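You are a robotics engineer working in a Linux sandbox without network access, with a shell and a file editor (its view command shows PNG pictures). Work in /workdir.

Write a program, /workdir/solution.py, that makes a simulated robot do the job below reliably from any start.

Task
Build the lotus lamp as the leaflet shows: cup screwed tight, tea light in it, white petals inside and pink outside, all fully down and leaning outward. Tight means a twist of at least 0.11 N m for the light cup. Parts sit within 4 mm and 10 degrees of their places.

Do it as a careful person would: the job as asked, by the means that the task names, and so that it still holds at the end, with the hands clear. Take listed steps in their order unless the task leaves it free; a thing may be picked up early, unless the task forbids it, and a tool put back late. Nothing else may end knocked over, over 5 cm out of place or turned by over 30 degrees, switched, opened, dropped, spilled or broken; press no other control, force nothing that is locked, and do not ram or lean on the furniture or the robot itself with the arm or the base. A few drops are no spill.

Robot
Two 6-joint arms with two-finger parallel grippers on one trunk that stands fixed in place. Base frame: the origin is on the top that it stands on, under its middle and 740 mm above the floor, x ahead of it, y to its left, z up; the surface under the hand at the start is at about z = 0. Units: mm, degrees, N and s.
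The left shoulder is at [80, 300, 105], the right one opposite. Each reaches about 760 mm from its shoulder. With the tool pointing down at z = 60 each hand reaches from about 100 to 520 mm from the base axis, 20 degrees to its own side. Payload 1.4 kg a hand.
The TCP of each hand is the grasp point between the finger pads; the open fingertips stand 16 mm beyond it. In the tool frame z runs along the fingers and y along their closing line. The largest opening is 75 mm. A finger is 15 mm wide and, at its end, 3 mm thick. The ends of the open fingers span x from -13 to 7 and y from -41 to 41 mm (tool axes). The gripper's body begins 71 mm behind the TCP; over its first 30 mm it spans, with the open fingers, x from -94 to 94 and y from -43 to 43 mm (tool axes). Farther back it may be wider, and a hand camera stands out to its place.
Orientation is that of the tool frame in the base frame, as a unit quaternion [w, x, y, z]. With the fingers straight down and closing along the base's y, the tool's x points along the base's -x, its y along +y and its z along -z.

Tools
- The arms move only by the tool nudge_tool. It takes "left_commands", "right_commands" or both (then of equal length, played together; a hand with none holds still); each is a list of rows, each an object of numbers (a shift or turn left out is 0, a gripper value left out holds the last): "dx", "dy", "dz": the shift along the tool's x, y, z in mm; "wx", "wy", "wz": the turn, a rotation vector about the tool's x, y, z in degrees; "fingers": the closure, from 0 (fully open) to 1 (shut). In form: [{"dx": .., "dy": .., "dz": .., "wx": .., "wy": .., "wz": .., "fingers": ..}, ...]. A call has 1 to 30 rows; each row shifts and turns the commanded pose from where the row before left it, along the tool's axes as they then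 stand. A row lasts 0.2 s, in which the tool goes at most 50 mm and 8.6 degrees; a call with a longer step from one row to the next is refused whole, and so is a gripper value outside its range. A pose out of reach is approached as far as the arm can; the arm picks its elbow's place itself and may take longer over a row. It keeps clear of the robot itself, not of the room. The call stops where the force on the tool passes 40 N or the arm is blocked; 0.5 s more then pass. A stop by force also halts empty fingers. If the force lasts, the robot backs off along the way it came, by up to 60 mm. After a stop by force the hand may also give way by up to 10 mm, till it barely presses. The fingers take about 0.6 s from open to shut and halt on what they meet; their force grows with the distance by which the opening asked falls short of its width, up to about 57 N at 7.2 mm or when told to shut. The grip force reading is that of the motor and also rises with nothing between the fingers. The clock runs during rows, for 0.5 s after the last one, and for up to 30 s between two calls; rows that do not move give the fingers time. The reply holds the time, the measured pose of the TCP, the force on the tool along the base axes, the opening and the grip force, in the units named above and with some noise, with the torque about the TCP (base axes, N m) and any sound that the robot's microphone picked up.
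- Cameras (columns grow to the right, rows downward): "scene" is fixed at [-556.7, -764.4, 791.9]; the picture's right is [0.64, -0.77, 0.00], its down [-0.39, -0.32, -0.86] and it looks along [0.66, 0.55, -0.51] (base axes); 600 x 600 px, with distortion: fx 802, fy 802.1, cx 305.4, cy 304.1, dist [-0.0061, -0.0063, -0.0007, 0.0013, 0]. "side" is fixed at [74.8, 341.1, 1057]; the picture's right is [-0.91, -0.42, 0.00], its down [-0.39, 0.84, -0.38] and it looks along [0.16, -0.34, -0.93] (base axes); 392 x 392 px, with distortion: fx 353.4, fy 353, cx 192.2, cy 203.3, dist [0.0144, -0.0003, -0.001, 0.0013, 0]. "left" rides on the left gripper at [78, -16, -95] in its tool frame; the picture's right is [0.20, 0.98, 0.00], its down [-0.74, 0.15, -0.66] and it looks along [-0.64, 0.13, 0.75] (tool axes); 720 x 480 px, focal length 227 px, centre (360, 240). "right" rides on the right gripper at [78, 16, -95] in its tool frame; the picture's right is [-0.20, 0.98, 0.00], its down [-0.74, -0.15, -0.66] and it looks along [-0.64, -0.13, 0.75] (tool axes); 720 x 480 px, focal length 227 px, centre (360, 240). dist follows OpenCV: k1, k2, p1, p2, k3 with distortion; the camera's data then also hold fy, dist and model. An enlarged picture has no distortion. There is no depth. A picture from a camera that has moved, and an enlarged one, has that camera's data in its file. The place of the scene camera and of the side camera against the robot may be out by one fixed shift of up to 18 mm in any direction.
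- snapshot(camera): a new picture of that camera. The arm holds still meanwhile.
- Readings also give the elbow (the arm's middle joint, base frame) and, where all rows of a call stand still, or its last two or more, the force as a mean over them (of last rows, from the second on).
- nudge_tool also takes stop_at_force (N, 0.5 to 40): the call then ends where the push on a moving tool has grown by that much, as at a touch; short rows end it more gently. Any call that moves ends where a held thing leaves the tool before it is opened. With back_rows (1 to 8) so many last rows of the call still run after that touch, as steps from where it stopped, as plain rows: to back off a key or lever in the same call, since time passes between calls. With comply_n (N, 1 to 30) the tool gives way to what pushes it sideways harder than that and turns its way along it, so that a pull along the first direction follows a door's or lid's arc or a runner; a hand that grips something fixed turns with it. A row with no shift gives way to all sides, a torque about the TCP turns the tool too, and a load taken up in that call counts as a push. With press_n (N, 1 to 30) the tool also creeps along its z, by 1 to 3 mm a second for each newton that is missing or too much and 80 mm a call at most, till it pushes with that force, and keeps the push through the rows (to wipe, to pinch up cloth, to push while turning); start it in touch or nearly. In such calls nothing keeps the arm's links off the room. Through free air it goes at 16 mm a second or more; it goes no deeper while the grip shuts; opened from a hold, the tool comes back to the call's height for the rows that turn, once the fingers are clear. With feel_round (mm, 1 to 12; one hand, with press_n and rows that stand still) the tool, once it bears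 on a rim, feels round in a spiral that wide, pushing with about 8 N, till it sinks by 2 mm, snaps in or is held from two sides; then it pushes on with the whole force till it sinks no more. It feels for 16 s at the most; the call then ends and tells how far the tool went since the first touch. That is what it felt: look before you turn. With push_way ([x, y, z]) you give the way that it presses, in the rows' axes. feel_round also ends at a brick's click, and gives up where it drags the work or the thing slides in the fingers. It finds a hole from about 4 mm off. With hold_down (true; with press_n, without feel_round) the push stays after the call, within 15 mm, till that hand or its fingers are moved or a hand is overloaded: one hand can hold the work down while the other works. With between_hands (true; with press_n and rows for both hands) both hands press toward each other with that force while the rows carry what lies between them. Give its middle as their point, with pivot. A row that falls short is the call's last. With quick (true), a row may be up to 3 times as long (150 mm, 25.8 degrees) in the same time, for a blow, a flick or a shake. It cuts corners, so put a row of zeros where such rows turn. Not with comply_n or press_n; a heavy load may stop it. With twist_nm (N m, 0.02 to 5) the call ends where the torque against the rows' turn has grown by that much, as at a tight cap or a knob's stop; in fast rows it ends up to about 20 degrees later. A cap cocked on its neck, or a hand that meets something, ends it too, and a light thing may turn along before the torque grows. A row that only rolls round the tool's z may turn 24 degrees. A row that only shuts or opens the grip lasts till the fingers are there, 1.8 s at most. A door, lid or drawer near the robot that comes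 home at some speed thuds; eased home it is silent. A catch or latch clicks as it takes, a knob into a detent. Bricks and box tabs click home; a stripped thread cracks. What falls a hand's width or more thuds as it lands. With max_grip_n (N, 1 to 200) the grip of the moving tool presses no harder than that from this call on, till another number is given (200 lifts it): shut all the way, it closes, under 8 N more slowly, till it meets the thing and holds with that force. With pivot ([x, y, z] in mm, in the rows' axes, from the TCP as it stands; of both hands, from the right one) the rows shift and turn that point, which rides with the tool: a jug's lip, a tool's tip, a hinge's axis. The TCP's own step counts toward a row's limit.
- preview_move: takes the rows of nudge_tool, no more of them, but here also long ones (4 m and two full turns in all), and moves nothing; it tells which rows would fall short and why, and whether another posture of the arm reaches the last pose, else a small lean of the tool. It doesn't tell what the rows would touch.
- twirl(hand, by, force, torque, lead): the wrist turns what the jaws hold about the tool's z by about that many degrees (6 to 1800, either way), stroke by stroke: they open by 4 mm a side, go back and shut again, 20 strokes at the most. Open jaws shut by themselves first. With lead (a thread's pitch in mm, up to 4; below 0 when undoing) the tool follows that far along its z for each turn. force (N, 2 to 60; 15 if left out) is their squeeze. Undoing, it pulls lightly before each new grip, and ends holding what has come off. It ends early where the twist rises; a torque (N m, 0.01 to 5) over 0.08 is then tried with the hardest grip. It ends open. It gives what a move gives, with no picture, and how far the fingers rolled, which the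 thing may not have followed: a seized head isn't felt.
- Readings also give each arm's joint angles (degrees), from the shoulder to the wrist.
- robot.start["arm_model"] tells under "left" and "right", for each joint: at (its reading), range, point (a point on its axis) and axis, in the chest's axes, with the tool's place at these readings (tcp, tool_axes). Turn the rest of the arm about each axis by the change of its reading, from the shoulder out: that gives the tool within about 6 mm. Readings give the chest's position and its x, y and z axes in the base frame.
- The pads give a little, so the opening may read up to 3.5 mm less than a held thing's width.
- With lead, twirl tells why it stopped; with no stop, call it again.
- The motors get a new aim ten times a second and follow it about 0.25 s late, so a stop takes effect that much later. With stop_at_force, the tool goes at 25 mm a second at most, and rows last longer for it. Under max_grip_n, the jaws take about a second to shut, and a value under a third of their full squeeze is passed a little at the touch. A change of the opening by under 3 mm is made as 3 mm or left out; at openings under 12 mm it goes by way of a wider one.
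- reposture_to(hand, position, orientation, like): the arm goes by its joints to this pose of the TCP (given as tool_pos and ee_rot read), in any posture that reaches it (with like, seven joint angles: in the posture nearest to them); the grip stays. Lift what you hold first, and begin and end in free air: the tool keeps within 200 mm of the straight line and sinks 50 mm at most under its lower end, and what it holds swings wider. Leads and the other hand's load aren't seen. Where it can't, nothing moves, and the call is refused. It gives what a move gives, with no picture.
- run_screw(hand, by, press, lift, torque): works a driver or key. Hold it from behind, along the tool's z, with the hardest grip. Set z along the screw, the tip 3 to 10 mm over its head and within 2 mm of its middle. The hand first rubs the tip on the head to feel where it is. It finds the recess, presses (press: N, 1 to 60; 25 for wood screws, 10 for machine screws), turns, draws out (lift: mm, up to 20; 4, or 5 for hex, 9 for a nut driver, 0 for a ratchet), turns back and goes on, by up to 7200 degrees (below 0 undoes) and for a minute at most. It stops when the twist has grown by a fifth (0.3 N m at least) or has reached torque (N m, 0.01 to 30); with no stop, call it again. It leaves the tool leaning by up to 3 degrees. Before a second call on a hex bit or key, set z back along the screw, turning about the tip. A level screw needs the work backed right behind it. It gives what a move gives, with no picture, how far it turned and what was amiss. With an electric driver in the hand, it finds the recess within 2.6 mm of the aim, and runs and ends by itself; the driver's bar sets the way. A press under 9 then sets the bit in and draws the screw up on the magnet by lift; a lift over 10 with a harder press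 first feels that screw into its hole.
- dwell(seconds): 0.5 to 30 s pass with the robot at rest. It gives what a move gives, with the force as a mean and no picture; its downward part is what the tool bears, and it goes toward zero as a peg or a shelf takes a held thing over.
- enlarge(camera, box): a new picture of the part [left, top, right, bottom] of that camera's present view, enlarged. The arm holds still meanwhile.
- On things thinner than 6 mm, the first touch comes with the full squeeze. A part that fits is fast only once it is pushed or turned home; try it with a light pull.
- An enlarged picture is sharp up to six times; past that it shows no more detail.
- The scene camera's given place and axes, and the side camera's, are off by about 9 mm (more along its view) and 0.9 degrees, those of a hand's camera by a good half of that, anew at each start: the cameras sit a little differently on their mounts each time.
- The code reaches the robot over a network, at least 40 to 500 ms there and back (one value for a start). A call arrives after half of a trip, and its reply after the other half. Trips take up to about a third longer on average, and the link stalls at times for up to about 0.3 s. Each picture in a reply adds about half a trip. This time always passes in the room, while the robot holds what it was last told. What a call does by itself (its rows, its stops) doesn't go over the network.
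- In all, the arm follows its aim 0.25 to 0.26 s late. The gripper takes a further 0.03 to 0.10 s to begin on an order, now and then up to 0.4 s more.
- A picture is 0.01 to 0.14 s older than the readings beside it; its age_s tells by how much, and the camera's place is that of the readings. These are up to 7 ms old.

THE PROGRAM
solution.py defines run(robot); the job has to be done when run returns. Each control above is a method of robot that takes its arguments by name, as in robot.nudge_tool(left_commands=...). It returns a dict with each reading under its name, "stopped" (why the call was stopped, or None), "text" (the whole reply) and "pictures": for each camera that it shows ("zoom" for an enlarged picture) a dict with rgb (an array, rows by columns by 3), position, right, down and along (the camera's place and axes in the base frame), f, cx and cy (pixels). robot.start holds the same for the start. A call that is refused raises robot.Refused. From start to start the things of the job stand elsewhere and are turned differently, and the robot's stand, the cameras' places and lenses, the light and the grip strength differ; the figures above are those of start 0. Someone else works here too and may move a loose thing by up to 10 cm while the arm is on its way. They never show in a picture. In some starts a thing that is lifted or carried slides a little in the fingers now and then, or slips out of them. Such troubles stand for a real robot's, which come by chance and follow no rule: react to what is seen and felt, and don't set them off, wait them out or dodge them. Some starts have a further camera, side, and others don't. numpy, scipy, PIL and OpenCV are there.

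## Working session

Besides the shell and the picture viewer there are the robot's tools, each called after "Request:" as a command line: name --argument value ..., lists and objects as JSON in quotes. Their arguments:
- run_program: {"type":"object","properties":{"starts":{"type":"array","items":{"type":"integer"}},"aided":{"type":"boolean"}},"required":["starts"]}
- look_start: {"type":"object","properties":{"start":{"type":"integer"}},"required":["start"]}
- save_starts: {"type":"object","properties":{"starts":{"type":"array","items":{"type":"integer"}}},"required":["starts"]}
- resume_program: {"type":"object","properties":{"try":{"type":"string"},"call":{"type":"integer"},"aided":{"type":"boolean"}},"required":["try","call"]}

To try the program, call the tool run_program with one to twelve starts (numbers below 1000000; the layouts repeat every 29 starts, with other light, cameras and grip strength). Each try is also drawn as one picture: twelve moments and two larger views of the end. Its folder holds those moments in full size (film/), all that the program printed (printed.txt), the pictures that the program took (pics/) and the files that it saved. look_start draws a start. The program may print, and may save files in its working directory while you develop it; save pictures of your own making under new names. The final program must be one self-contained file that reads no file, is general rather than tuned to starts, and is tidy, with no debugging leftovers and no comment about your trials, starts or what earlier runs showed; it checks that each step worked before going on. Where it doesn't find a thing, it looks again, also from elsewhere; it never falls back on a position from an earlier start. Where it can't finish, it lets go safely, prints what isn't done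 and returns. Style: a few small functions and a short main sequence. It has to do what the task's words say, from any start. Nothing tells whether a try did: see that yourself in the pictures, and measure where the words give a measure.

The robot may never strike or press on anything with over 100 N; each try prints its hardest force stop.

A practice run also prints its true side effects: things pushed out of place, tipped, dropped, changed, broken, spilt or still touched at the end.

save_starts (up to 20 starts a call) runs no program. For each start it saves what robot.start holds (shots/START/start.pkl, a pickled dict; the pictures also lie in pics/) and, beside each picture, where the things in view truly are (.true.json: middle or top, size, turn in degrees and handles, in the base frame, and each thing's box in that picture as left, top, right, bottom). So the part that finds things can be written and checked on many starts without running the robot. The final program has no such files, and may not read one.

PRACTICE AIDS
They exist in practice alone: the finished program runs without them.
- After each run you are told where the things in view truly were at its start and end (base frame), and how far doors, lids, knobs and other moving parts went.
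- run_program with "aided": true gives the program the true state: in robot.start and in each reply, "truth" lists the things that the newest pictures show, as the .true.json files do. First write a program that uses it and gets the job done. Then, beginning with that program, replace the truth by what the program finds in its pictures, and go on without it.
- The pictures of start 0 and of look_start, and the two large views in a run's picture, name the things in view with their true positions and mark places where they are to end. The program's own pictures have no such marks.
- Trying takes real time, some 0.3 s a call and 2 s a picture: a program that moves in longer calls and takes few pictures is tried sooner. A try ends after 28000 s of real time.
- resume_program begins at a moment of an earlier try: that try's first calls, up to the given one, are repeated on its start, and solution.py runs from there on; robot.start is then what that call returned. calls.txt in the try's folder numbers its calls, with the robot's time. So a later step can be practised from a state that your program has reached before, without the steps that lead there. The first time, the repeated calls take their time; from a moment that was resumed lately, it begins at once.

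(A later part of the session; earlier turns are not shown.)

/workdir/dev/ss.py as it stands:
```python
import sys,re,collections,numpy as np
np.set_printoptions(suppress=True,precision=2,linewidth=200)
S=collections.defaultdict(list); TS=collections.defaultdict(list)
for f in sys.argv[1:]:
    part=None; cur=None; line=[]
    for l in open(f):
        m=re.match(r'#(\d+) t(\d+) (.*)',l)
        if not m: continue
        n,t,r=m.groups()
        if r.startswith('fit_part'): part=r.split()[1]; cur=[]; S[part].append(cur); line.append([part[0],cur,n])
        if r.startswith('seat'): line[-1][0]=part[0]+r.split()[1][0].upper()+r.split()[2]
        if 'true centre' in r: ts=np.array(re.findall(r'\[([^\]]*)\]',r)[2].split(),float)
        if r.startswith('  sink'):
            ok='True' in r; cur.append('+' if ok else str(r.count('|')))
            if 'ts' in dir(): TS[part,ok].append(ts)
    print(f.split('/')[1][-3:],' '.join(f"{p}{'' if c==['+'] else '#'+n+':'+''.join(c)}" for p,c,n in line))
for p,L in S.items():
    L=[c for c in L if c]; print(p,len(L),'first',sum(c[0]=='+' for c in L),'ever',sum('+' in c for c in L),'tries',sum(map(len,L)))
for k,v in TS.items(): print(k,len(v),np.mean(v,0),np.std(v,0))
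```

Request:
run_program --starts '[124,125,126,127,128,129,130,131,132,133,134,135]' --aided true

```text
start 124: the program ran to its end; ended at 1736 s after 868 calls; force stops 0; side effects: none; picture: runs/047_start124/film.png
truly, at the start (base frame, mm): lotus base middle [378.0, 285.0, 32.0], turned -89.0 degrees; lotus petal middle [189.0, 578.0, 4.0], turned 144.0 degrees; lotus petal middle [429.0, 704.0, 4.0], turned 63.0 degrees; lotus petal middle [135.0, 468.0, 4.0], turned -124.0 degrees; lotus petal middle [551.0, 627.0, 4.0], turned 30.0 degrees; lotus petal middle [428.0, 442.0, 23.0], turned 3.0 degrees; lotus petal middle [363.0, -52.0, 11.0], turned -95.0 degrees; lotus petal middle [175.0, -55.0, 11.0], turned 1.0 degrees; lotus petal middle [535.0, -2.0, 11.0], turned -134.0 degrees; lotus petal middle [162.0, 25.0, 13.0], turned 14.0 degrees; lotus petal middle [145.0, 221.0, 11.0], turned 2.0 degrees; battery tea light middle [495.0, 151.0, 23.0], turned 86.0 degrees; light cup middle [182.0, 389.0, 14.0], turned 26.0 degrees; empty peacock plaque middle [364.0, -420.0, 20.0], turned -90.0 degrees; plaque jig middle [364.0, -420.0, 9.0], turned -90.0 degrees; tail feather middle [407.0, -157.0, 10.0], turned -2.0 degrees
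truly, at the end (base frame, mm): lotus base middle [378.0, 286.0, 32.0], turned -90.0 degrees; lotus petal middle [308.0, 236.0, 62.0], turned 126.0 degrees; lotus petal middle [464.0, 287.0, 62.0], turned -90.0 degrees; lotus petal middle [404.0, 204.0, 62.0], turned -162.0 degrees; lotus petal middle [308.0, 336.0, 62.0], turned 54.0 degrees; lotus petal middle [404.0, 368.0, 62.0], turned -18.0 degrees; lotus petal middle [418.0, 258.0, 79.0], turned -126.0 degrees; lotus petal middle [418.0, 315.0, 79.0], turned -54.0 degrees; lotus petal middle [363.0, 333.0, 79.0], turned 18.0 degrees; lotus petal middle [329.0, 286.0, 79.0], turned 90.0 degrees; lotus petal middle [363.0, 240.0, 79.0], turned 162.0 degrees; battery tea light middle [378.0, 286.0, 92.0], turned 93.0 degrees; light cup middle [378.0, 286.0, 67.0], turned -144.0 degrees; petal rack middle [347.0, 524.0, 14.0], turned -90.0 degrees; empty peacock plaque middle [364.0, -420.0, 20.0], turned -90.0 degrees; plaque jig middle [364.0, -420.0, 9.0], turned -90.0 degrees
Trouble: the white petal slipped out of the fingers
Trouble: the fingers missed the white petal
Trouble: the fingers missed the white petal
The lamp is built.

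start 125: the program ran to its end; ended at 1219 s after 677 calls; force stops 0; side effects: none; picture: runs/047_start125/film.png
truly, at the start (base frame, mm): lotus base middle [402.0, 88.0, 32.0], turned -84.0 degrees; lotus petal middle [303.0, 447.0, 19.0], turned 167.0 degrees; lotus petal middle [185.0, 481.0, 4.0], turned 66.0 degrees; lotus petal middle [250.0, 199.0, 5.0], turned 45.0 degrees; lotus petal middle [181.0, 335.0, 4.0], turned 110.0 degrees; lotus petal middle [565.0, 439.0, 4.0], turned -51.0 degrees; lotus petal middle [196.0, 107.0, 11.0], turned 88.0 degrees; lotus petal middle [177.0, -54.0, 15.0], turned 11.0 degrees; lotus petal middle [232.0, -183.0, 11.0], turned -2.0 degrees; lotus petal middle [336.0, -265.0, 11.0], turned -80.0 degrees; lotus petal middle [162.0, -123.0, 11.0], turned -14.0 degrees; battery tea light middle [159.0, 244.0, 23.0], turned -110.0 degrees; light cup middle [484.0, 309.0, 14.0], turned 149.0 degrees; petal rack middle [347.0, 325.0, 14.0], turned -90.0 degrees; tail feather middle [407.0, -357.0, 10.0], turned -2.0 degrees; tail feather middle [335.0, -357.0, 10.0], turned 1.0 degrees
truly, at the end (base frame, mm): lotus base middle [402.0, 90.0, 32.0], turned -86.0 degrees; lotus petal middle [488.0, 96.0, 62.0], turned -86.0 degrees; lotus petal middle [435.0, 10.0, 62.0], turned -158.0 degrees; lotus petal middle [329.0, 135.0, 62.0], turned 58.0 degrees; lotus petal middle [424.0, 173.0, 62.0], turned -14.0 degrees; lotus petal middle [336.0, 35.0, 62.0], turned 130.0 degrees; lotus petal middle [384.0, 135.0, 79.0], turned 22.0 degrees; lotus petal middle [391.0, 42.0, 79.0], turned 166.0 degrees; lotus petal middle [440.0, 121.0, 79.0], turned -50.0 degrees; lotus petal middle [443.0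, 63.0, 79.0], turned -122.0 degrees; lotus petal middle [353.0, 87.0, 79.0], turned 94.0 degrees; battery tea light middle [402.0, 89.0, 92.0], turned 84.0 degrees; light cup middle [402.0, 90.0, 67.0], turned 119.0 degrees; tail feather middle [262.0, -358.0, 10.0], turned 0.0 degrees; tail feather middle [335.0, -357.0, 10.0], turned 1.0 degrees; empty peacock plaque middle [364.0, -620.0, 20.0], turned -90.0 degrees
The lamp is built.

start 126: the program ran to its end; ended at 1283 s after 718 calls; force stops 0; side effects: none; picture: runs/047_start126/film.png
truly, at the start (base frame, mm): lotus base middle [340.0, 26.0, 32.0], turned 0.0 degrees; lotus petal middle [258.0, 351.0, 48.0], turned -90.0 degrees; lotus petal middle [158.0, 382.0, 4.0], turned -25.0 degrees; lotus petal middle [374.0, 411.0, 4.0], turned -81.0 degrees; lotus petal middle [501.0, 414.0, 4.0], turned -41.0 degrees; lotus petal middle [378.0, 233.0, 48.0], turned -90.0 degrees; lotus petal middle [112.0, -22.0, 11.0], turned 169.0 degrees; lotus petal middle [452.0, -125.0, 11.0], turned 59.0 degrees; lotus petal middle [294.0, -264.0, 27.0], turned 13.0 degrees; lotus petal middle [139.0, 160.0, 11.0], turned 119.0 degrees; lotus petal middle [137.0, -142.0, 11.0], turned 93.0 degrees; battery tea light middle [104.0, 43.0, 23.0], turned 82.0 degrees; light cup middle [207.0, 74.0, 14.0], turned -102.0 degrees; petal rack middle [297.0, 275.0, 14.0], turned -90.0 degrees; tail feather middle [432.0, -407.0, 10.0], turned 2.0 degrees; tail feather middle [357.0, -407.0, 10.0], turned -2.0 degrees
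truly, at the end (base frame, mm): lotus base middle [340.0, 26.0, 32.0], turned 0.0 degrees; lotus petal middle [390.0, -44.0, 62.0], turned -144.0 degrees; lotus petal middle [340.0, 112.0, 62.0], turned 0.0 degrees; lotus petal middle [258.0, 53.0, 62.0], turned 72.0 degrees; lotus petal middle [289.0, -43.0, 62.0], turned 144.0 degrees; lotus petal middle [422.0, 53.0, 62.0], turned -72.0 degrees; lotus petal middle [386.0, 11.0, 79.0], turned -108.0 degrees; lotus petal middle [339.0, -23.0, 79.0], turned 180.0 degrees; lotus petal middle [368.0, 66.0, 79.0], turned -36.0 degrees; lotus petal middle [293.0, 11.0, 79.0], turned 108.0 degrees; lotus petal middle [311.0, 66.0, 79.0], turned 36.0 degrees; battery tea light middle [339.0, 26.0, 92.0], turned 106.0 degrees; light cup middle [340.0, 26.0, 67.0], turned -74.0 degrees; tail feather middle [212.0, -408.0, 10.0], turned 0.0 degrees; tail feather middle [285.0, -407.0, 10.0], turned 1.0 degrees; tail feather middle [357.0, -407.0, 10.0], turned -2.0 degrees
The lamp is built.

start 127: the program ran to its end; ended at 1583 s after 846 calls; force stops 0; side effects: none; picture: runs/047_start127/film.png
truly, at the start (base frame, mm): lotus base middle [398.0, 67.0, 32.0], turned -88.0 degrees; lotus petal middle [336.0, 468.0, 4.0], turned 103.0 degrees; lotus petal middle [186.0, 184.0, 4.0], turned 77.0 degrees; lotus petal middle [568.0, 350.0, 4.0], turned -108.0 degrees; lotus petal middle [428.0, 317.0, 48.0], turned -90.0 degrees; lotus petal middle [193.0, 315.0, 4.0], turned -7.0 degrees; lotus petal middle [142.0, 44.0, 11.0], turned -117.0 degrees; lotus petal middle [483.0, -200.0, 11.0], turned -43.0 degrees; lotus petal middle [177.0, -144.0, 17.0], turned 177.0 degrees; lotus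 petal middle [465.0, -302.0, 11.0], turned 11.0 degrees; lotus petal middle [457.0, -57.0, 4.0], turned -160.0 degrees; battery tea light middle [188.0, -90.0, 23.0], turned 13.0 degrees; light cup middle [259.0, 70.0, 14.0], turned -43.0 degrees; petal rack middle [347.0, 275.0, 14.0], turned -90.0 degrees; tail feather middle [407.0, -407.0, 10.0], turned -2.0 degrees; tail feather middle [335.0, -407.0, 10.0], turned 1.0 degrees
truly, at the end (base frame, mm): lotus base middle [398.0, 68.0, 32.0], turned -89.0 degrees; lotus petal middle [427.0, -13.0, 62.0], turned -161.0 degrees; lotus petal middle [330.0, 15.0, 62.0], turned 127.0 degrees; lotus petal middle [327.0, 116.0, 62.0], turned 55.0 degrees; lotus petal middle [484.0, 69.0, 62.0], turned -89.0 degrees; lotus petal middle [422.0, 150.0, 62.0], turned -17.0 degrees; lotus petal middle [383.0, 114.0, 79.0], turned 19.0 degrees; lotus petal middle [438.0, 97.0, 79.0], turned -53.0 degrees; lotus petal middle [438.0, 39.0, 79.0], turned -125.0 degrees; lotus petal middle [385.0, 21.0, 79.0], turned 163.0 degrees; lotus petal middle [349.0, 66.0, 79.0], turned 91.0 degrees; battery tea light middle [399.0, 68.0, 92.0], turned 69.0 degrees; light cup middle [398.0, 68.0, 67.0], turned -31.0 degrees; tail feather middle [262.0, -408.0, 10.0], turned 0.0 degrees; tail feather middle [335.0, -407.0, 10.0], turned 1.0 degrees; tail feather middle [407.0, -407.0, 10.0], turned -2.0 degrees
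Trouble: the fingers missed the pink petal
The lamp is built.

start 128: the program ran to its end; ended at 1226 s after 645 calls; force stops 0; side effects: none; picture: runs/047_start128/film.png
truly, at the start (base frame, mm): lotus base middle [403.0, 43.0, 32.0], turned 103.0 degrees; lotus petal middle [322.0, 435.0, 4.0], turned -122.0 degrees; lotus petal middle [184.0, 433.0, 4.0], turned 82.0 degrees; lotus petal middle [490.0, 225.0, 4.0], turned -26.0 degrees; lotus petal middle [151.0, 197.0, 4.0], turned 115.0 degrees; lotus petal middle [508.0, 352.0, 4.0], turned -157.0 degrees; lotus petal middle [248.0, 75.0, 11.0], turned -100.0 degrees; lotus petal middle [578.0, -256.0, 11.0], turned -18.0 degrees; lotus petal middle [387.0, -271.0, 27.0], turned -9.0 degrees; lotus petal middle [491.0, -123.0, 11.0], turned -34.0 degrees; lotus petal middle [139.0, -203.0, 11.0], turned 180.0 degrees; battery tea light middle [181.0, 74.0, 23.0], turned -91.0 degrees; light cup middle [196.0, -11.0, 14.0], turned 123.0 degrees; petal rack middle [347.0, 275.0, 14.0], turned -90.0 degrees; tail feather middle [407.0, -407.0, 10.0], turned -2.0 degrees; tail feather middle [335.0, -407.0, 10.0], turned 1.0 degrees
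truly, at the end (base frame, mm): lotus base middle [404.0, 41.0, 32.0], turned 103.0 degrees; lotus petal middle [397.0, -44.0, 62.0], turned 175.0 degrees; lotus petal middle [320.0, 22.0, 62.0], turned 103.0 degrees; lotus petal middle [461.0, 106.0, 62.0], turned -41.0 degrees; lotus petal middle [360.0, 115.0, 62.0], turned 31.0 degrees; lotus petal middle [484.0, 8.0, 62.0], turned -113.0 degrees; lotus petal middle [373.0, 4.0, 79.0], turned 139.0 degrees; lotus petal middle [359.0, 60.0, 79.0], turned 67.0 degrees; lotus petal middle [451.0, 53.0, 80.0], turned -77.0 degrees; lotus petal middle [429.0, -1.0, 79.0], turned -149.0 degrees; lotus petal middle [408.0, 90.0, 79.0], turned -5.0 degrees; battery tea light middle [405.0, 42.0, 92.0], turned -124.0 degrees; light cup middle [404.0, 41.0, 67.0], turned 138.0 degrees; tail feather middle [262.0, -408.0, 10.0], turned 0.0 degrees; tail feather middle [335.0, -407.0, 10.0], turned 1.0 degrees; tail feather middle [407.0, -407.0, 10.0], turned -2.0 degrees
The lamp is built.

start 129: the program ran to its end; ended at 1590 s after 715 calls; force stops 0; side effects: none; picture: runs/047_start129/film.png
truly, at the start (base frame, mm): lotus base middle [432.0, 93.0, 32.0], turned 3.0 degrees; lotus petal middle [239.0, 464.0, 4.0], turned 156.0 degrees; lotus petal middle [151.0, 383.0, 4.0], turned 94.0 degrees; lotus petal middle [472.0, 324.0, 4.0], turned -18.0 degrees; lotus petal middle [526.0, 411.0, 4.0], turned -132.0 degrees; lotus petal middle [252.0, 149.0, 4.0], turned 123.0 degrees; lotus petal middle [259.0, 55.0, 11.0], turned 37.0 degrees; lotus petal middle [279.0, -256.0, 11.0], turned 73.0 degrees; lotus petal middle [346.0, -247.0, 23.0], turned 5.0 degrees; lotus petal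 middle [137.0, -194.0, 11.0], turned 68.0 degrees; lotus petal middle [152.0, -87.0, 11.0], turned -47.0 degrees; battery tea light middle [181.0, 294.0, 23.0], turned -13.0 degrees; light cup middle [118.0, 53.0, 14.0], turned -43.0 degrees; petal rack middle [347.0, 325.0, 14.0], turned -90.0 degrees; tail feather middle [407.0, -357.0, 10.0], turned -2.0 degrees; tail feather middle [335.0, -357.0, 10.0], turned 1.0 degrees
truly, at the end (base frame, mm): lotus base middle [433.0, 89.0, 32.0], turned 5.0 degrees; lotus petal middle [390.0, 15.0, 62.0], turned 149.0 degrees; lotus petal middle [350.0, 109.0, 62.0], turned 77.0 degrees; lotus petal middle [426.0, 175.0, 62.0], turned 5.0 degrees; lotus petal middle [490.0, 24.0, 62.0], turned -139.0 degrees; lotus petal middle [513.0, 123.0, 62.0], turned -67.0 degrees; lotus petal middle [402.0, 126.0, 79.0], turned 41.0 degrees; lotus petal middle [481.0, 78.0, 79.0], turned -103.0 degrees; lotus petal middle [459.0, 131.0, 79.0], turned -31.0 degrees; lotus petal middle [388.0, 71.0, 79.0], turned 113.0 degrees; lotus petal middle [438.0, 40.0, 79.0], turned -175.0 degrees; battery tea light middle [434.0, 89.0, 92.0], turned 18.0 degrees; light cup middle [433.0, 89.0, 67.0], turned 50.0 degrees; tail feather middle [262.0, -358.0, 10.0], turned 0.0 degrees; tail feather middle [335.0, -357.0, 10.0], turned 1.0 degrees; empty peacock plaque middle [364.0, -620.0, 20.0], turned -90.0 degrees
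The lamp is built.

start 130: the program ran to its end; ended at 1505 s after 747 calls; force stops 0; side effects: none; picture: runs/047_start130/film.png
truly, at the start (base frame, mm): lotus base middle [396.0, 13.0, 32.0], turned -97.0 degrees; lotus petal middle [295.0, 336.0, 21.0], turned -151.0 degrees; lotus petal middle [81.0, 113.0, 4.0], turned 68.0 degrees; lotus petal middle [493.0, 179.0, 4.0], turned -102.0 degrees; lotus petal middle [521.0, 256.0, 4.0], turned -148.0 degrees; lotus petal middle [394.0, 375.0, 4.0], turned 1.0 degrees; lotus petal middle [377.0, -146.0, 27.0], turned 177.0 degrees; lotus petal middle [170.0, -228.0, 11.0], turned 160.0 degrees; lotus petal middle [505.0, -139.0, 11.0], turned 35.0 degrees; lotus petal middle [189.0, -355.0, 11.0], turned -160.0 degrees; lotus petal middle [192.0, 104.0, 11.0], turned 17.0 degrees; battery tea light middle [253.0, -84.0, 23.0], turned -72.0 degrees; light cup middle [145.0, -133.0, 14.0], turned -179.0 degrees; petal rack middle [351.0, -239.0, 14.0], turned -89.0 degrees; petal rack middle [347.0, 225.0, 14.0], turned -90.0 degrees; tail feather middle [407.0, -457.0, 10.0], turned -2.0 degrees
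truly, at the end (base frame, mm): lotus base middle [397.0, 13.0, 32.0], turned -99.0 degrees; lotus petal middle [411.0, -72.0, 62.0], turned -171.0 degrees; lotus petal middle [435.0, 90.0, 62.0], turned -27.0 degrees; lotus petal middle [320.0, -26.0, 62.0], turned 117.0 degrees; lotus petal middle [482.0, 0.0, 62.0], turned -99.0 degrees; lotus petal middle [335.0, 73.0, 62.0], turned 46.0 degrees; lotus petal middle [389.0, 62.0, 79.0], turned 9.0 degrees; lotus petal middle [375.0, -31.0, 79.0], turned 153.0 degrees; lotus petal middle [348.0, 20.0, 79.0], turned 81.0 degrees; lotus petal middle [431.0, -22.0, 79.0], turned -135.0 degrees; lotus petal middle [440.0, 35.0, 79.0], turned -63.0 degrees; battery tea light middle [397.0, 13.0, 92.0], turned -44.0 degrees; light cup middle [397.0, 13.0, 67.0], turned -151.0 degrees; tail feather middle [262.0, -458.0, 10.0], turned 0.0 degrees; tail feather middle [335.0, -457.0, 10.0], turned 1.0 degrees; tail feather middle [407.0, -457.0, 10.0], turned -2.0 degrees
Trouble: the pink petal is not where it was
The lamp is built.

start 131: the program ran to its end; ended at 1587 s after 796 calls; force stops 0; side effects: none; picture: runs/047_start131/film.png
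truly, at the start (base frame, mm): lotus base middle [355.0, 180.0, 32.0], turned -89.0 degrees; lotus petal middle [167.0, 354.0, 4.0], turned 74.0 degrees; lotus petal middle [143.0, 440.0, 4.0], turned 137.0 degrees; lotus petal middle [161.0, 574.0, 4.0], turned 27.0 degrees; lotus petal middle [496.0, 307.0, 4.0], turned -110.0 degrees; lotus petal middle [364.0, 599.0, 4.0], turned 107.0 degrees; lotus petal middle [380.0, -179.0, 11.0], turned -20.0 degrees; lotus petal middle [162.0, 136.0, 11.0], turned -177.0 degrees; lotus petal middle [463.0, -129.0, 11.0], turned 160.0 degrees; lotus petal middle [297.0, -179.0, 11.0], turned -177.0 degrees; lotus petal middle [181.0, -148.0, 4.0], turned 75.0 degrees; battery tea light middle [490.0, -7.0, 23.0], turned -43.0 degrees; light cup middle [209.0, 41.0, 14.0], turned -109.0 degrees; tail feather middle [407.0, -257.0, 10.0], turned -2.0 degrees; tail feather middle [335.0, -257.0, 10.0], turned 1.0 degrees; petal rack middle [353.0, 392.0, 14.0], turned -92.0 degrees
truly, at the end (base frame, mm): lotus base middle [356.0, 180.0, 32.0], turned -89.0 degrees; lotus petal middle [381.0, 262.0, 62.0], turned -17.0 degrees; lotus petal middle [286.0, 229.0, 62.0], turned 55.0 degrees; lotus petal middle [385.0, 98.0, 62.0], turned -161.0 degrees; lotus petal middle [287.0, 128.0, 62.0], turned 127.0 degrees; lotus petal middle [442.0, 180.0, 62.0], turned -89.0 degrees; lotus petal middle [396.0, 152.0, 79.0], turned -125.0 degrees; lotus petal middle [340.0, 226.0, 79.0], turned 19.0 degrees; lotus petal middle [342.0, 133.0, 79.0], turned 163.0 degrees; lotus petal middle [307.0, 179.0, 79.0], turned 91.0 degrees; lotus petal middle [395.0, 209.0, 79.0], turned -53.0 degrees; battery tea light middle [356.0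, 179.0, 92.0], turned -52.0 degrees; light cup middle [356.0, 180.0, 67.0], turned -71.0 degrees; empty peacock plaque middle [364.0, -520.0, 20.0], turned -90.0 degrees; petal rack middle [353.0, 392.0, 14.0], turned -92.0 degrees; plaque jig middle [364.0, -520.0, 9.0], turned -90.0 degrees
Trouble: the right arm was held up: out of reach
The lamp is built.

start 132: the program ran to its end; ended at 2087 s after 1222 calls; force stops 0; side effects: none; picture: runs/047_start132/film.png
truly, at the start (base frame, mm): lotus base middle [365.0, -23.0, 32.0], turned -90.0 degrees; lotus petal middle [369.0, 367.0, 20.0], turned 164.0 degrees; lotus petal middle [408.0, 160.0, 24.0], turned -19.0 degrees; lotus petal middle [277.0, 328.0, 23.0], turned -170.0 degrees; lotus petal middle [536.0, 290.0, 4.0], turned 29.0 degrees; lotus petal middle [136.0, 108.0, 4.0], turned 163.0 degrees; lotus petal middle [164.0, -221.0, 11.0], turned 104.0 degrees; lotus petal middle [442.0, -374.0, 4.0], turned 105.0 degrees; lotus petal middle [231.0, -259.0, 11.0], turned -176.0 degrees; lotus petal middle [273.0, -352.0, 11.0], turned 49.0 degrees; lotus petal middle [482.0, -199.0, 11.0], turned -179.0 degrees; battery tea light middle [165.0, 28.0, 23.0], turned 126.0 degrees; light cup middle [172.0, -88.0, 14.0], turned 164.0 degrees; petal rack middle [350.0, 251.0, 14.0], turned -89.0 degrees; petal rack middle [347.0, -225.0, 14.0], turned -90.0 degrees; tail feather middle [407.0, -457.0, 10.0], turned -2.0 degrees
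truly, at the end (base frame, mm): lotus base middle [367.0, -22.0, 32.0], turned -91.0 degrees; lotus petal middle [453.0, -23.0, 62.0], turned -91.0 degrees; lotus petal middle [392.0, -105.0, 62.0], turned -163.0 degrees; lotus petal middle [296.0, -71.0, 62.0], turned 125.0 degrees; lotus petal middle [298.0, 29.0, 62.0], turned 53.0 degrees; lotus petal middle [396.0, 59.0, 62.0], turned -19.0 degrees; lotus petal middle [351.0, -68.0, 79.0], turned 161.0 degrees; lotus petal middle [406.0, -51.0, 79.0], turned -127.0 degrees; lotus petal middle [318.0, -21.0, 79.0], turned 89.0 degrees; lotus petal middle [408.0, 5.0, 79.0], turned -55.0 degrees; lotus petal middle [353.0, 24.0, 79.0], turned 17.0 degrees; battery tea light middle [367.0, -21.0, 92.0], turned 71.0 degrees; light cup middle [367.0, -22.0, 67.0], turned -156.0 degrees; tail feather middle [262.0, -458.0, 10.0], turned 0.0 degrees; tail feather middle [335.0, -457.0, 10.0], turned 1.0 degrees; tail feather middle [407.0, -457.0, 10.0], turned -2.0 degrees
Trouble: the cup does not get tight
Trouble: the cup does not get tight
Trouble: the right arm was held up: out of reach
The lamp is built.

start 133: the program ran to its end; ended at 1382 s after 641 calls; force stops 0; side effects: none; picture: runs/047_start133/film.png
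truly, at the start (base frame, mm): lotus base middle [421.0, 110.0, 32.0], turned 85.0 degrees; lotus petal middle [181.0, 232.0, 4.0], turned -167.0 degrees; lotus petal middle [115.0, 15.0, 4.0], turned 115.0 degrees; lotus petal middle [250.0, 102.0, 4.0], turned 92.0 degrees; lotus petal middle [339.0, 449.0, 23.0], turned -162.0 degrees; lotus petal middle [425.0, 338.0, 24.0], turned 129.0 degrees; lotus petal middle [342.0, -270.0, 11.0], turned 164.0 degrees; lotus petal middle [494.0, -122.0, 4.0], turned -133.0 degrees; lotus petal middle [522.0, -228.0, 11.0], turned -177.0 degrees; lotus petal middle [143.0, -72.0, 11.0], turned -102.0 degrees; lotus petal middle [490.0, -35.0, 11.0], turned -113.0 degrees; battery tea light middle [140.0, -204.0, 23.0], turned -108.0 degrees; light cup middle [117.0, 140.0, 14.0], turned 138.0 degrees; tail feather middle [407.0, -357.0, 10.0], turned -2.0 degrees; petal rack middle [340.0, 365.0, 14.0], turned -90.0 degrees; tail feather middle [335.0, -360.0, 10.0], turned 3.0 degrees
truly, at the end (base frame, mm): lotus base middle [421.0, 111.0, 32.0], turned 84.0 degrees; lotus petal middle [485.0, 53.0, 62.0], turned -131.0 degrees; lotus petal middle [403.0, 195.0, 62.0], turned 12.0 degrees; lotus petal middle [336.0, 119.0, 62.0], turned 84.0 degrees; lotus petal middle [496.0, 154.0, 62.0], turned -60.0 degrees; lotus petal middle [387.0, 31.0, 62.0], turned 156.0 degrees; lotus petal middle [470.0, 105.0, 79.0], turned -96.0 degrees; lotus petal middle [440.0, 156.0, 79.0], turned -24.0 degrees; lotus petal middle [432.0, 63.0, 79.0], turned -168.0 degrees; lotus petal middle [384.0, 143.0, 79.0], turned 49.0 degrees; lotus petal middle [379.0, 86.0, 79.0], turned 120.0 degrees; battery tea light middle [422.0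, 110.0, 92.0], turned -25.0 degrees; light cup middle [421.0, 111.0, 67.0], turned 44.0 degrees; tail feather middle [262.0, -358.0, 10.0], turned 0.0 degrees; tail feather middle [335.0, -360.0, 10.0], turned 3.0 degrees; empty peacock plaque middle [364.0, -620.0, 20.0], turned -90.0 degrees
The lamp is built.

start 134: the program ran to its end; ended at 1546 s after 749 calls; force stops 0; side effects: none; picture: runs/047_start134/film.png
truly, at the start (base frame, mm): lotus base middle [397.0, -1.0, 32.0], turned -87.0 degrees; lotus petal middle [175.0, 321.0, 4.0], turned -2.0 degrees; lotus petal middle [392.0, 446.0, 4.0], turned -51.0 degrees; lotus petal middle [192.0, 143.0, 4.0], turned -176.0 degrees; lotus petal middle [463.0, 327.0, 5.0], turned -169.0 degrees; lotus petal middle [432.0, 193.0, 23.0], turned 81.0 degrees; lotus petal middle [549.0, -224.0, 11.0], turned -110.0 degrees; lotus petal middle [178.0, -81.0, 11.0], turned 58.0 degrees; lotus petal middle [77.0, -92.0, 11.0], turned -7.0 degrees; lotus petal middle [502.0, -341.0, 11.0], turned 11.0 degrees; lotus petal middle [369.0, -368.0, 11.0], turned 108.0 degrees; battery tea light middle [261.0, -30.0, 23.0], turned -94.0 degrees; light cup middle [210.0, 42.0, 14.0], turned 39.0 degrees; petal rack middle [352.0, 227.0, 14.0], turned -90.0 degrees; petal rack middle [347.0, -225.0, 14.0], turned -90.0 degrees; tail feather middle [407.0, -457.0, 10.0], turned -2.0 degrees
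truly, at the end (base frame, mm): lotus base middle [397.0, 0.0, 32.0], turned -87.0 degrees; lotus petal middle [325.0, 47.0, 62.0], turned 57.0 degrees; lotus petal middle [330.0, -54.0, 62.0], turned 129.0 degrees; lotus petal middle [419.0, 83.0, 62.0], turned -15.0 degrees; lotus petal middle [483.0, 5.0, 62.0], turned -87.0 degrees; lotus petal middle [428.0, -80.0, 62.0], turned -159.0 degrees; lotus petal middle [385.0, -47.0, 79.0], turned 165.0 degrees; lotus petal middle [380.0, 46.0, 79.0], turned 21.0 degrees; lotus petal middle [348.0, -2.0, 79.0], turned 93.0 degrees; lotus petal middle [435.0, 30.0, 79.0], turned -51.0 degrees; lotus petal middle [437.0, -26.0, 80.0], turned -123.0 degrees; battery tea light middle [396.0, 0.0, 92.0], turned -85.0 degrees; light cup middle [397.0, 0.0, 67.0], turned -143.0 degrees; tail feather middle [262.0, -458.0, 10.0], turned 0.0 degrees; tail feather middle [335.0, -457.0, 10.0], turned 1.0 degrees; tail feather middle [407.0, -457.0, 10.0], turned -2.0 degrees
Trouble: the fingers met something on their way to the white petal
The lamp is built.

start 135: the program ran to its end; ended at 1753 s after 849 calls; force stops 0; side effects: none; picture: runs/047_start135/film.png
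truly, at the start (base frame, mm): lotus base middle [381.0, -1.0, 32.0], turned -94.0 degrees; lotus petal middle [169.0, 405.0, 4.0], turned 93.0 degrees; lotus petal middle [308.0, 225.0, 48.0], turned -90.0 degrees; lotus petal middle [108.0, 153.0, 4.0], turned -141.0 degrees; lotus petal middle [295.0, 394.0, 4.0], turned 70.0 degrees; lotus petal middle [483.0, 182.0, 4.0], turned 52.0 degrees; lotus petal middle [147.0, -121.0, 11.0], turned -101.0 degrees; lotus petal middle [353.0, -352.0, 11.0], turned 75.0 degrees; lotus petal middle [179.0, -299.0, 11.0], turned -143.0 degrees; lotus petal middle [475.0, -275.0, 11.0], turned 180.0 degrees; lotus petal middle [213.0, -174.0, 11.0], turned -138.0 degrees; battery tea light middle [239.0, -12.0, 23.0], turned 130.0 degrees; light cup middle [222.0, 61.0, 14.0], turned 93.0 degrees; petal rack middle [347.0, 225.0, 14.0], turned -90.0 degrees; petal rack middle [347.0, -225.0, 14.0], turned -90.0 degrees; tail feather middle [407.0, -457.0, 10.0], turned -2.0 degrees
truly, at the end (base frame, mm): lotus base middle [378.0, 4.0, 32.0], turned -98.0 degrees; lotus petal middle [463.0, -8.0, 62.0], turned -99.0 degrees; lotus petal middle [416.0, 81.0, 62.0], turned -26.0 degrees; lotus petal middle [316.0, 63.0, 62.0], turned 46.0 degrees; lotus petal middle [392.0, -81.0, 62.0], turned -170.0 degrees; lotus petal middle [301.0, -37.0, 62.0], turned 118.0 degrees; lotus petal middle [421.0, 26.0, 79.0], turned -62.0 degrees; lotus petal middle [329.0, 10.0, 79.0], turned 82.0 degrees; lotus petal middle [413.0, -31.0, 79.0], turned -134.0 degrees; lotus petal middle [356.0, -40.0, 79.0], turned 154.0 degrees; lotus petal middle [370.0, 52.0, 79.0], turned 10.0 degrees; battery tea light middle [378.0, 3.0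, 92.0], turned -22.0 degrees; light cup middle [378.0, 4.0, 67.0], turned 127.0 degrees; tail feather middle [262.0, -458.0, 10.0], turned 0.0 degrees; tail feather middle [335.0, -457.0, 10.0], turned 1.0 degrees; tail feather middle [407.0, -457.0, 10.0], turned -2.0 degrees
Trouble: the fingers missed the pink petal
Trouble: the fingers met something on their way to the pink petal
The lamp is built.
```

```bash
cd /workdir/runs; python ../dev/ss.py 047_*/notes.txt | sed 's/^[^ ]* //' ; grep -h -B3 '!!!!' 047_*/notes.txt | cut -c1-200
```

```text
cL0 tL0 wL0 wL3 wL1#280:2+ wL2 w#388: w#444: w#498: wR4#553:1+ pR3 pR4 pL0 pL1 pL2
cL0 tL0 wL0 wL2 wL1 wR4 wR3 pL0 pR4 pR3 pL2 pL1#593:1+
cL0#72:1+ tL0 wR1 wL4 wL0 wL2#341:1+ wR3 pL0 pL4 pR3#514:1+ pR2 pL1#619:11+
cL0 tL0 wL0#183:1+ wL2#243:111111+ wL1 wL4#417:1+ wL3#475:1+ pL0 pR4#566:2+ pL1 p#672: pR3 pR2#775:1+
cL0 tL0 wR0 wR3 wL4 wL1 wR2 pR3 pR4 pR2 pL1 pL0
cL0 tL0 wR1 wL4 wL0 wR2 wR3#362:111+ pL0 pR3 pR4 pR2 pL1
cL0 tL0 wL1#185:11+ wL4 wR0 wL3 wL2 p#435: pR3 pL0 pR2#579:1+ pR4 pR1
cL0 tL0 wR0 wL2 wL1 wL4#317:1+ wL3#373: wR3 pR3#503:1+ pR2#559:1+ pL4 pR1 pL0
cR0 tR0 wR4 wL1 wL3 wL2 wR0 pL4 pR3 pR2 pL0#1019:1 pL0 pR1
cL0 tL0 wL0 wL2 wL1 wL3 wL4 pL0#409:1+ pR3 pL1 pR2 pL4
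cR0 tR0 wL0 wL2 wL1 wL4#329:2+ w#387: wR3 pR4#495:1+ pL1 pR3 pL2 pR0
cL0#72:1+ tL0 wL4 wR1 wR0 wL3 wR2#394:1+ pL0#477:1+ pR3 p#566: pR4 pR2 p#713: pL1
12 first 10 ever 12 tries 14
12 first 12 ever 12 tries 12
60 first 48 ever 60 tries 80
61 first 49 ever 60 tries 73
True) 12 [-0.14 -0.    0.22] [0.47 0.68 0.36]
True) 12 [-0.2  -0.42 -0.88] [0.46 0.4  0.31]
True) 60 [-0.04  0.16 -0.29] [0.5  0.44 0.36]
False) 20 [-0.37 -0.05 -0.51] [0.44 0.34 0.43]
True) 60 [-0.03  0.02 -0.35] [0.78 0.48 0.47]
False) 13 [ 0.33 -0.08 -0.52] [0.68 0.47 0.49]
False) 2 [0.2  0.75 0.3 ] [0.3  0.25 0.  ]
#393 t818   best_fit white petal [391, 393] share 0.85 n 199 moved 2.2/2
#393 t818 seize right white petal blade
#400 t828   width 43.7 of 45.0 slid [-0.7 -0.   0.6  0.   0.  -0. ]
#401 t830 !!!! fit_part the white petal slipped out of the fingers ['fit_part:218', 'fetch:107', 'slide:128', 'fo:72', 'follow:29', 'follow:107', 'rows:113', 'command:99']
--
#444 t899 remeasure right white petal@[154, 218, 7]
#448 t914   best_fit white petal [446, 448] share 0.97 n 225 moved 4.7/1
#448 t914 seize right white petal blade
#454 t928 !!!! seize the fingers missed the white petal ['seize:86']
--
#498 t997 remeasure right white petal@[156, 239, 7]
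#502 t1017   best_fit white petal [500, 502] share 0.98 n 227 moved 3.5/1
#502 t1017 seize right white petal blade
#508 t1028 !!!! seize the fingers missed the white petal ['seize:86']
--
#672 t1273 remeasure left pink petal@[578, 355, 12]
#677 t1285   best_fit pink petal [675, 677] share 0.99 n 256 moved 2.3/2
#677 t1285 seize left pink petal tab
#683 t1298 !!!! seize the fingers missed the pink petal ['seize:86']
--
#435 t888 remeasure left pink petal@[304, 327, 30]
#440 t909   best_fit pink petal [438, 440] share 0.41 n 99 moved 1.8/3
#444 t917   best_fit pink petal [438, 440, 442, 444] share 0.46 n 218 moved 2.0/8
#444 t917 !!!! remeasure the pink petal is not where it was ['remeasure:80', 'measure:56']
--
#397 t795   width 43.6 of 44.8 slid [ 0.9  0.   0.8  0.  -0.1 -0. ]
#399 t798 seat left 3
#403 t807 sight_load left
#407 t814 !!!! sight_load the right arm was held up: out of reach ['sight_load:166', 'close_views:30', 'travel:204']
--
#94 t184   sink True (-0.3 -0.0 12.6) |(-0.1 -0.4 -0.5)F5
#98 t186   shown cup 0.98 [0.96, 0.97]
#98 t186 tighten
#265 t484 !!!! tighten the cup does not get tight ['tighten:277']
--
#269 t494 survey
#303 t543   base [363. -25.  35.] ['pink petal@[132, 105, 10]', 'pink petal@[366, 367, 27]', 'pink petal@[403, 158, 30]', 'pink petal@[274, 326, 30]', 'pink petal@[534, 288, 8]', 'tea light@[162, 26, 
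#303 t543 tighten
#457 t771 !!!! tighten the cup does not get tight ['tighten:277']
--
#1055 t1796   seen [-0.9 -0.6 28.3  0.6  0.6  0.6] believed [-1.5  0.2 27.9  0.4 -0.1 -0.2] true centre - seen [ 0.6 -0.2 -0.4] tilt 0
#1060 t1805   sink False (-1.3 0.0 21.3) (1.4 -0.6 22.4) (-0.9 0.9 21.8) (0.2 -0.5 23.4) |(0.7 -2.0 18.3)F3
#1063 t1809 sight_load left
#1065 t1811 !!!! sight_load the right arm was held up: out of reach ['sight_load:166', 'close_views:30', 'travel:204']
--
#387 t818 remeasure right white petal@[77, -97, 8]
#392 t833   best_fit white petal [390, 392] share 0.99 n 227 moved 1.6/4
#392 t833 seize right white petal blade
#397 t840 !!!! seize the fingers met something on their way to the white petal ['seize:81']
--
#566 t1198 remeasure left pink petal@[162, 406, 11]
#571 t1212   best_fit pink petal [569, 571] share 0.97 n 244 moved 2.3/2
#571 t1212 seize left pink petal tab
#577 t1223 !!!! seize the fingers missed the pink petal ['seize:86']
--
#713 t1486 remeasure right pink petal@[104, 153, 10]
#718 t1504   best_fit pink petal [716, 718] share 0.95 n 228 moved 2.7/3
#718 t1504 seize right pink petal tab
#723 t1512 !!!! seize the fingers met something on their way to the pink petal ['seize:81']
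```

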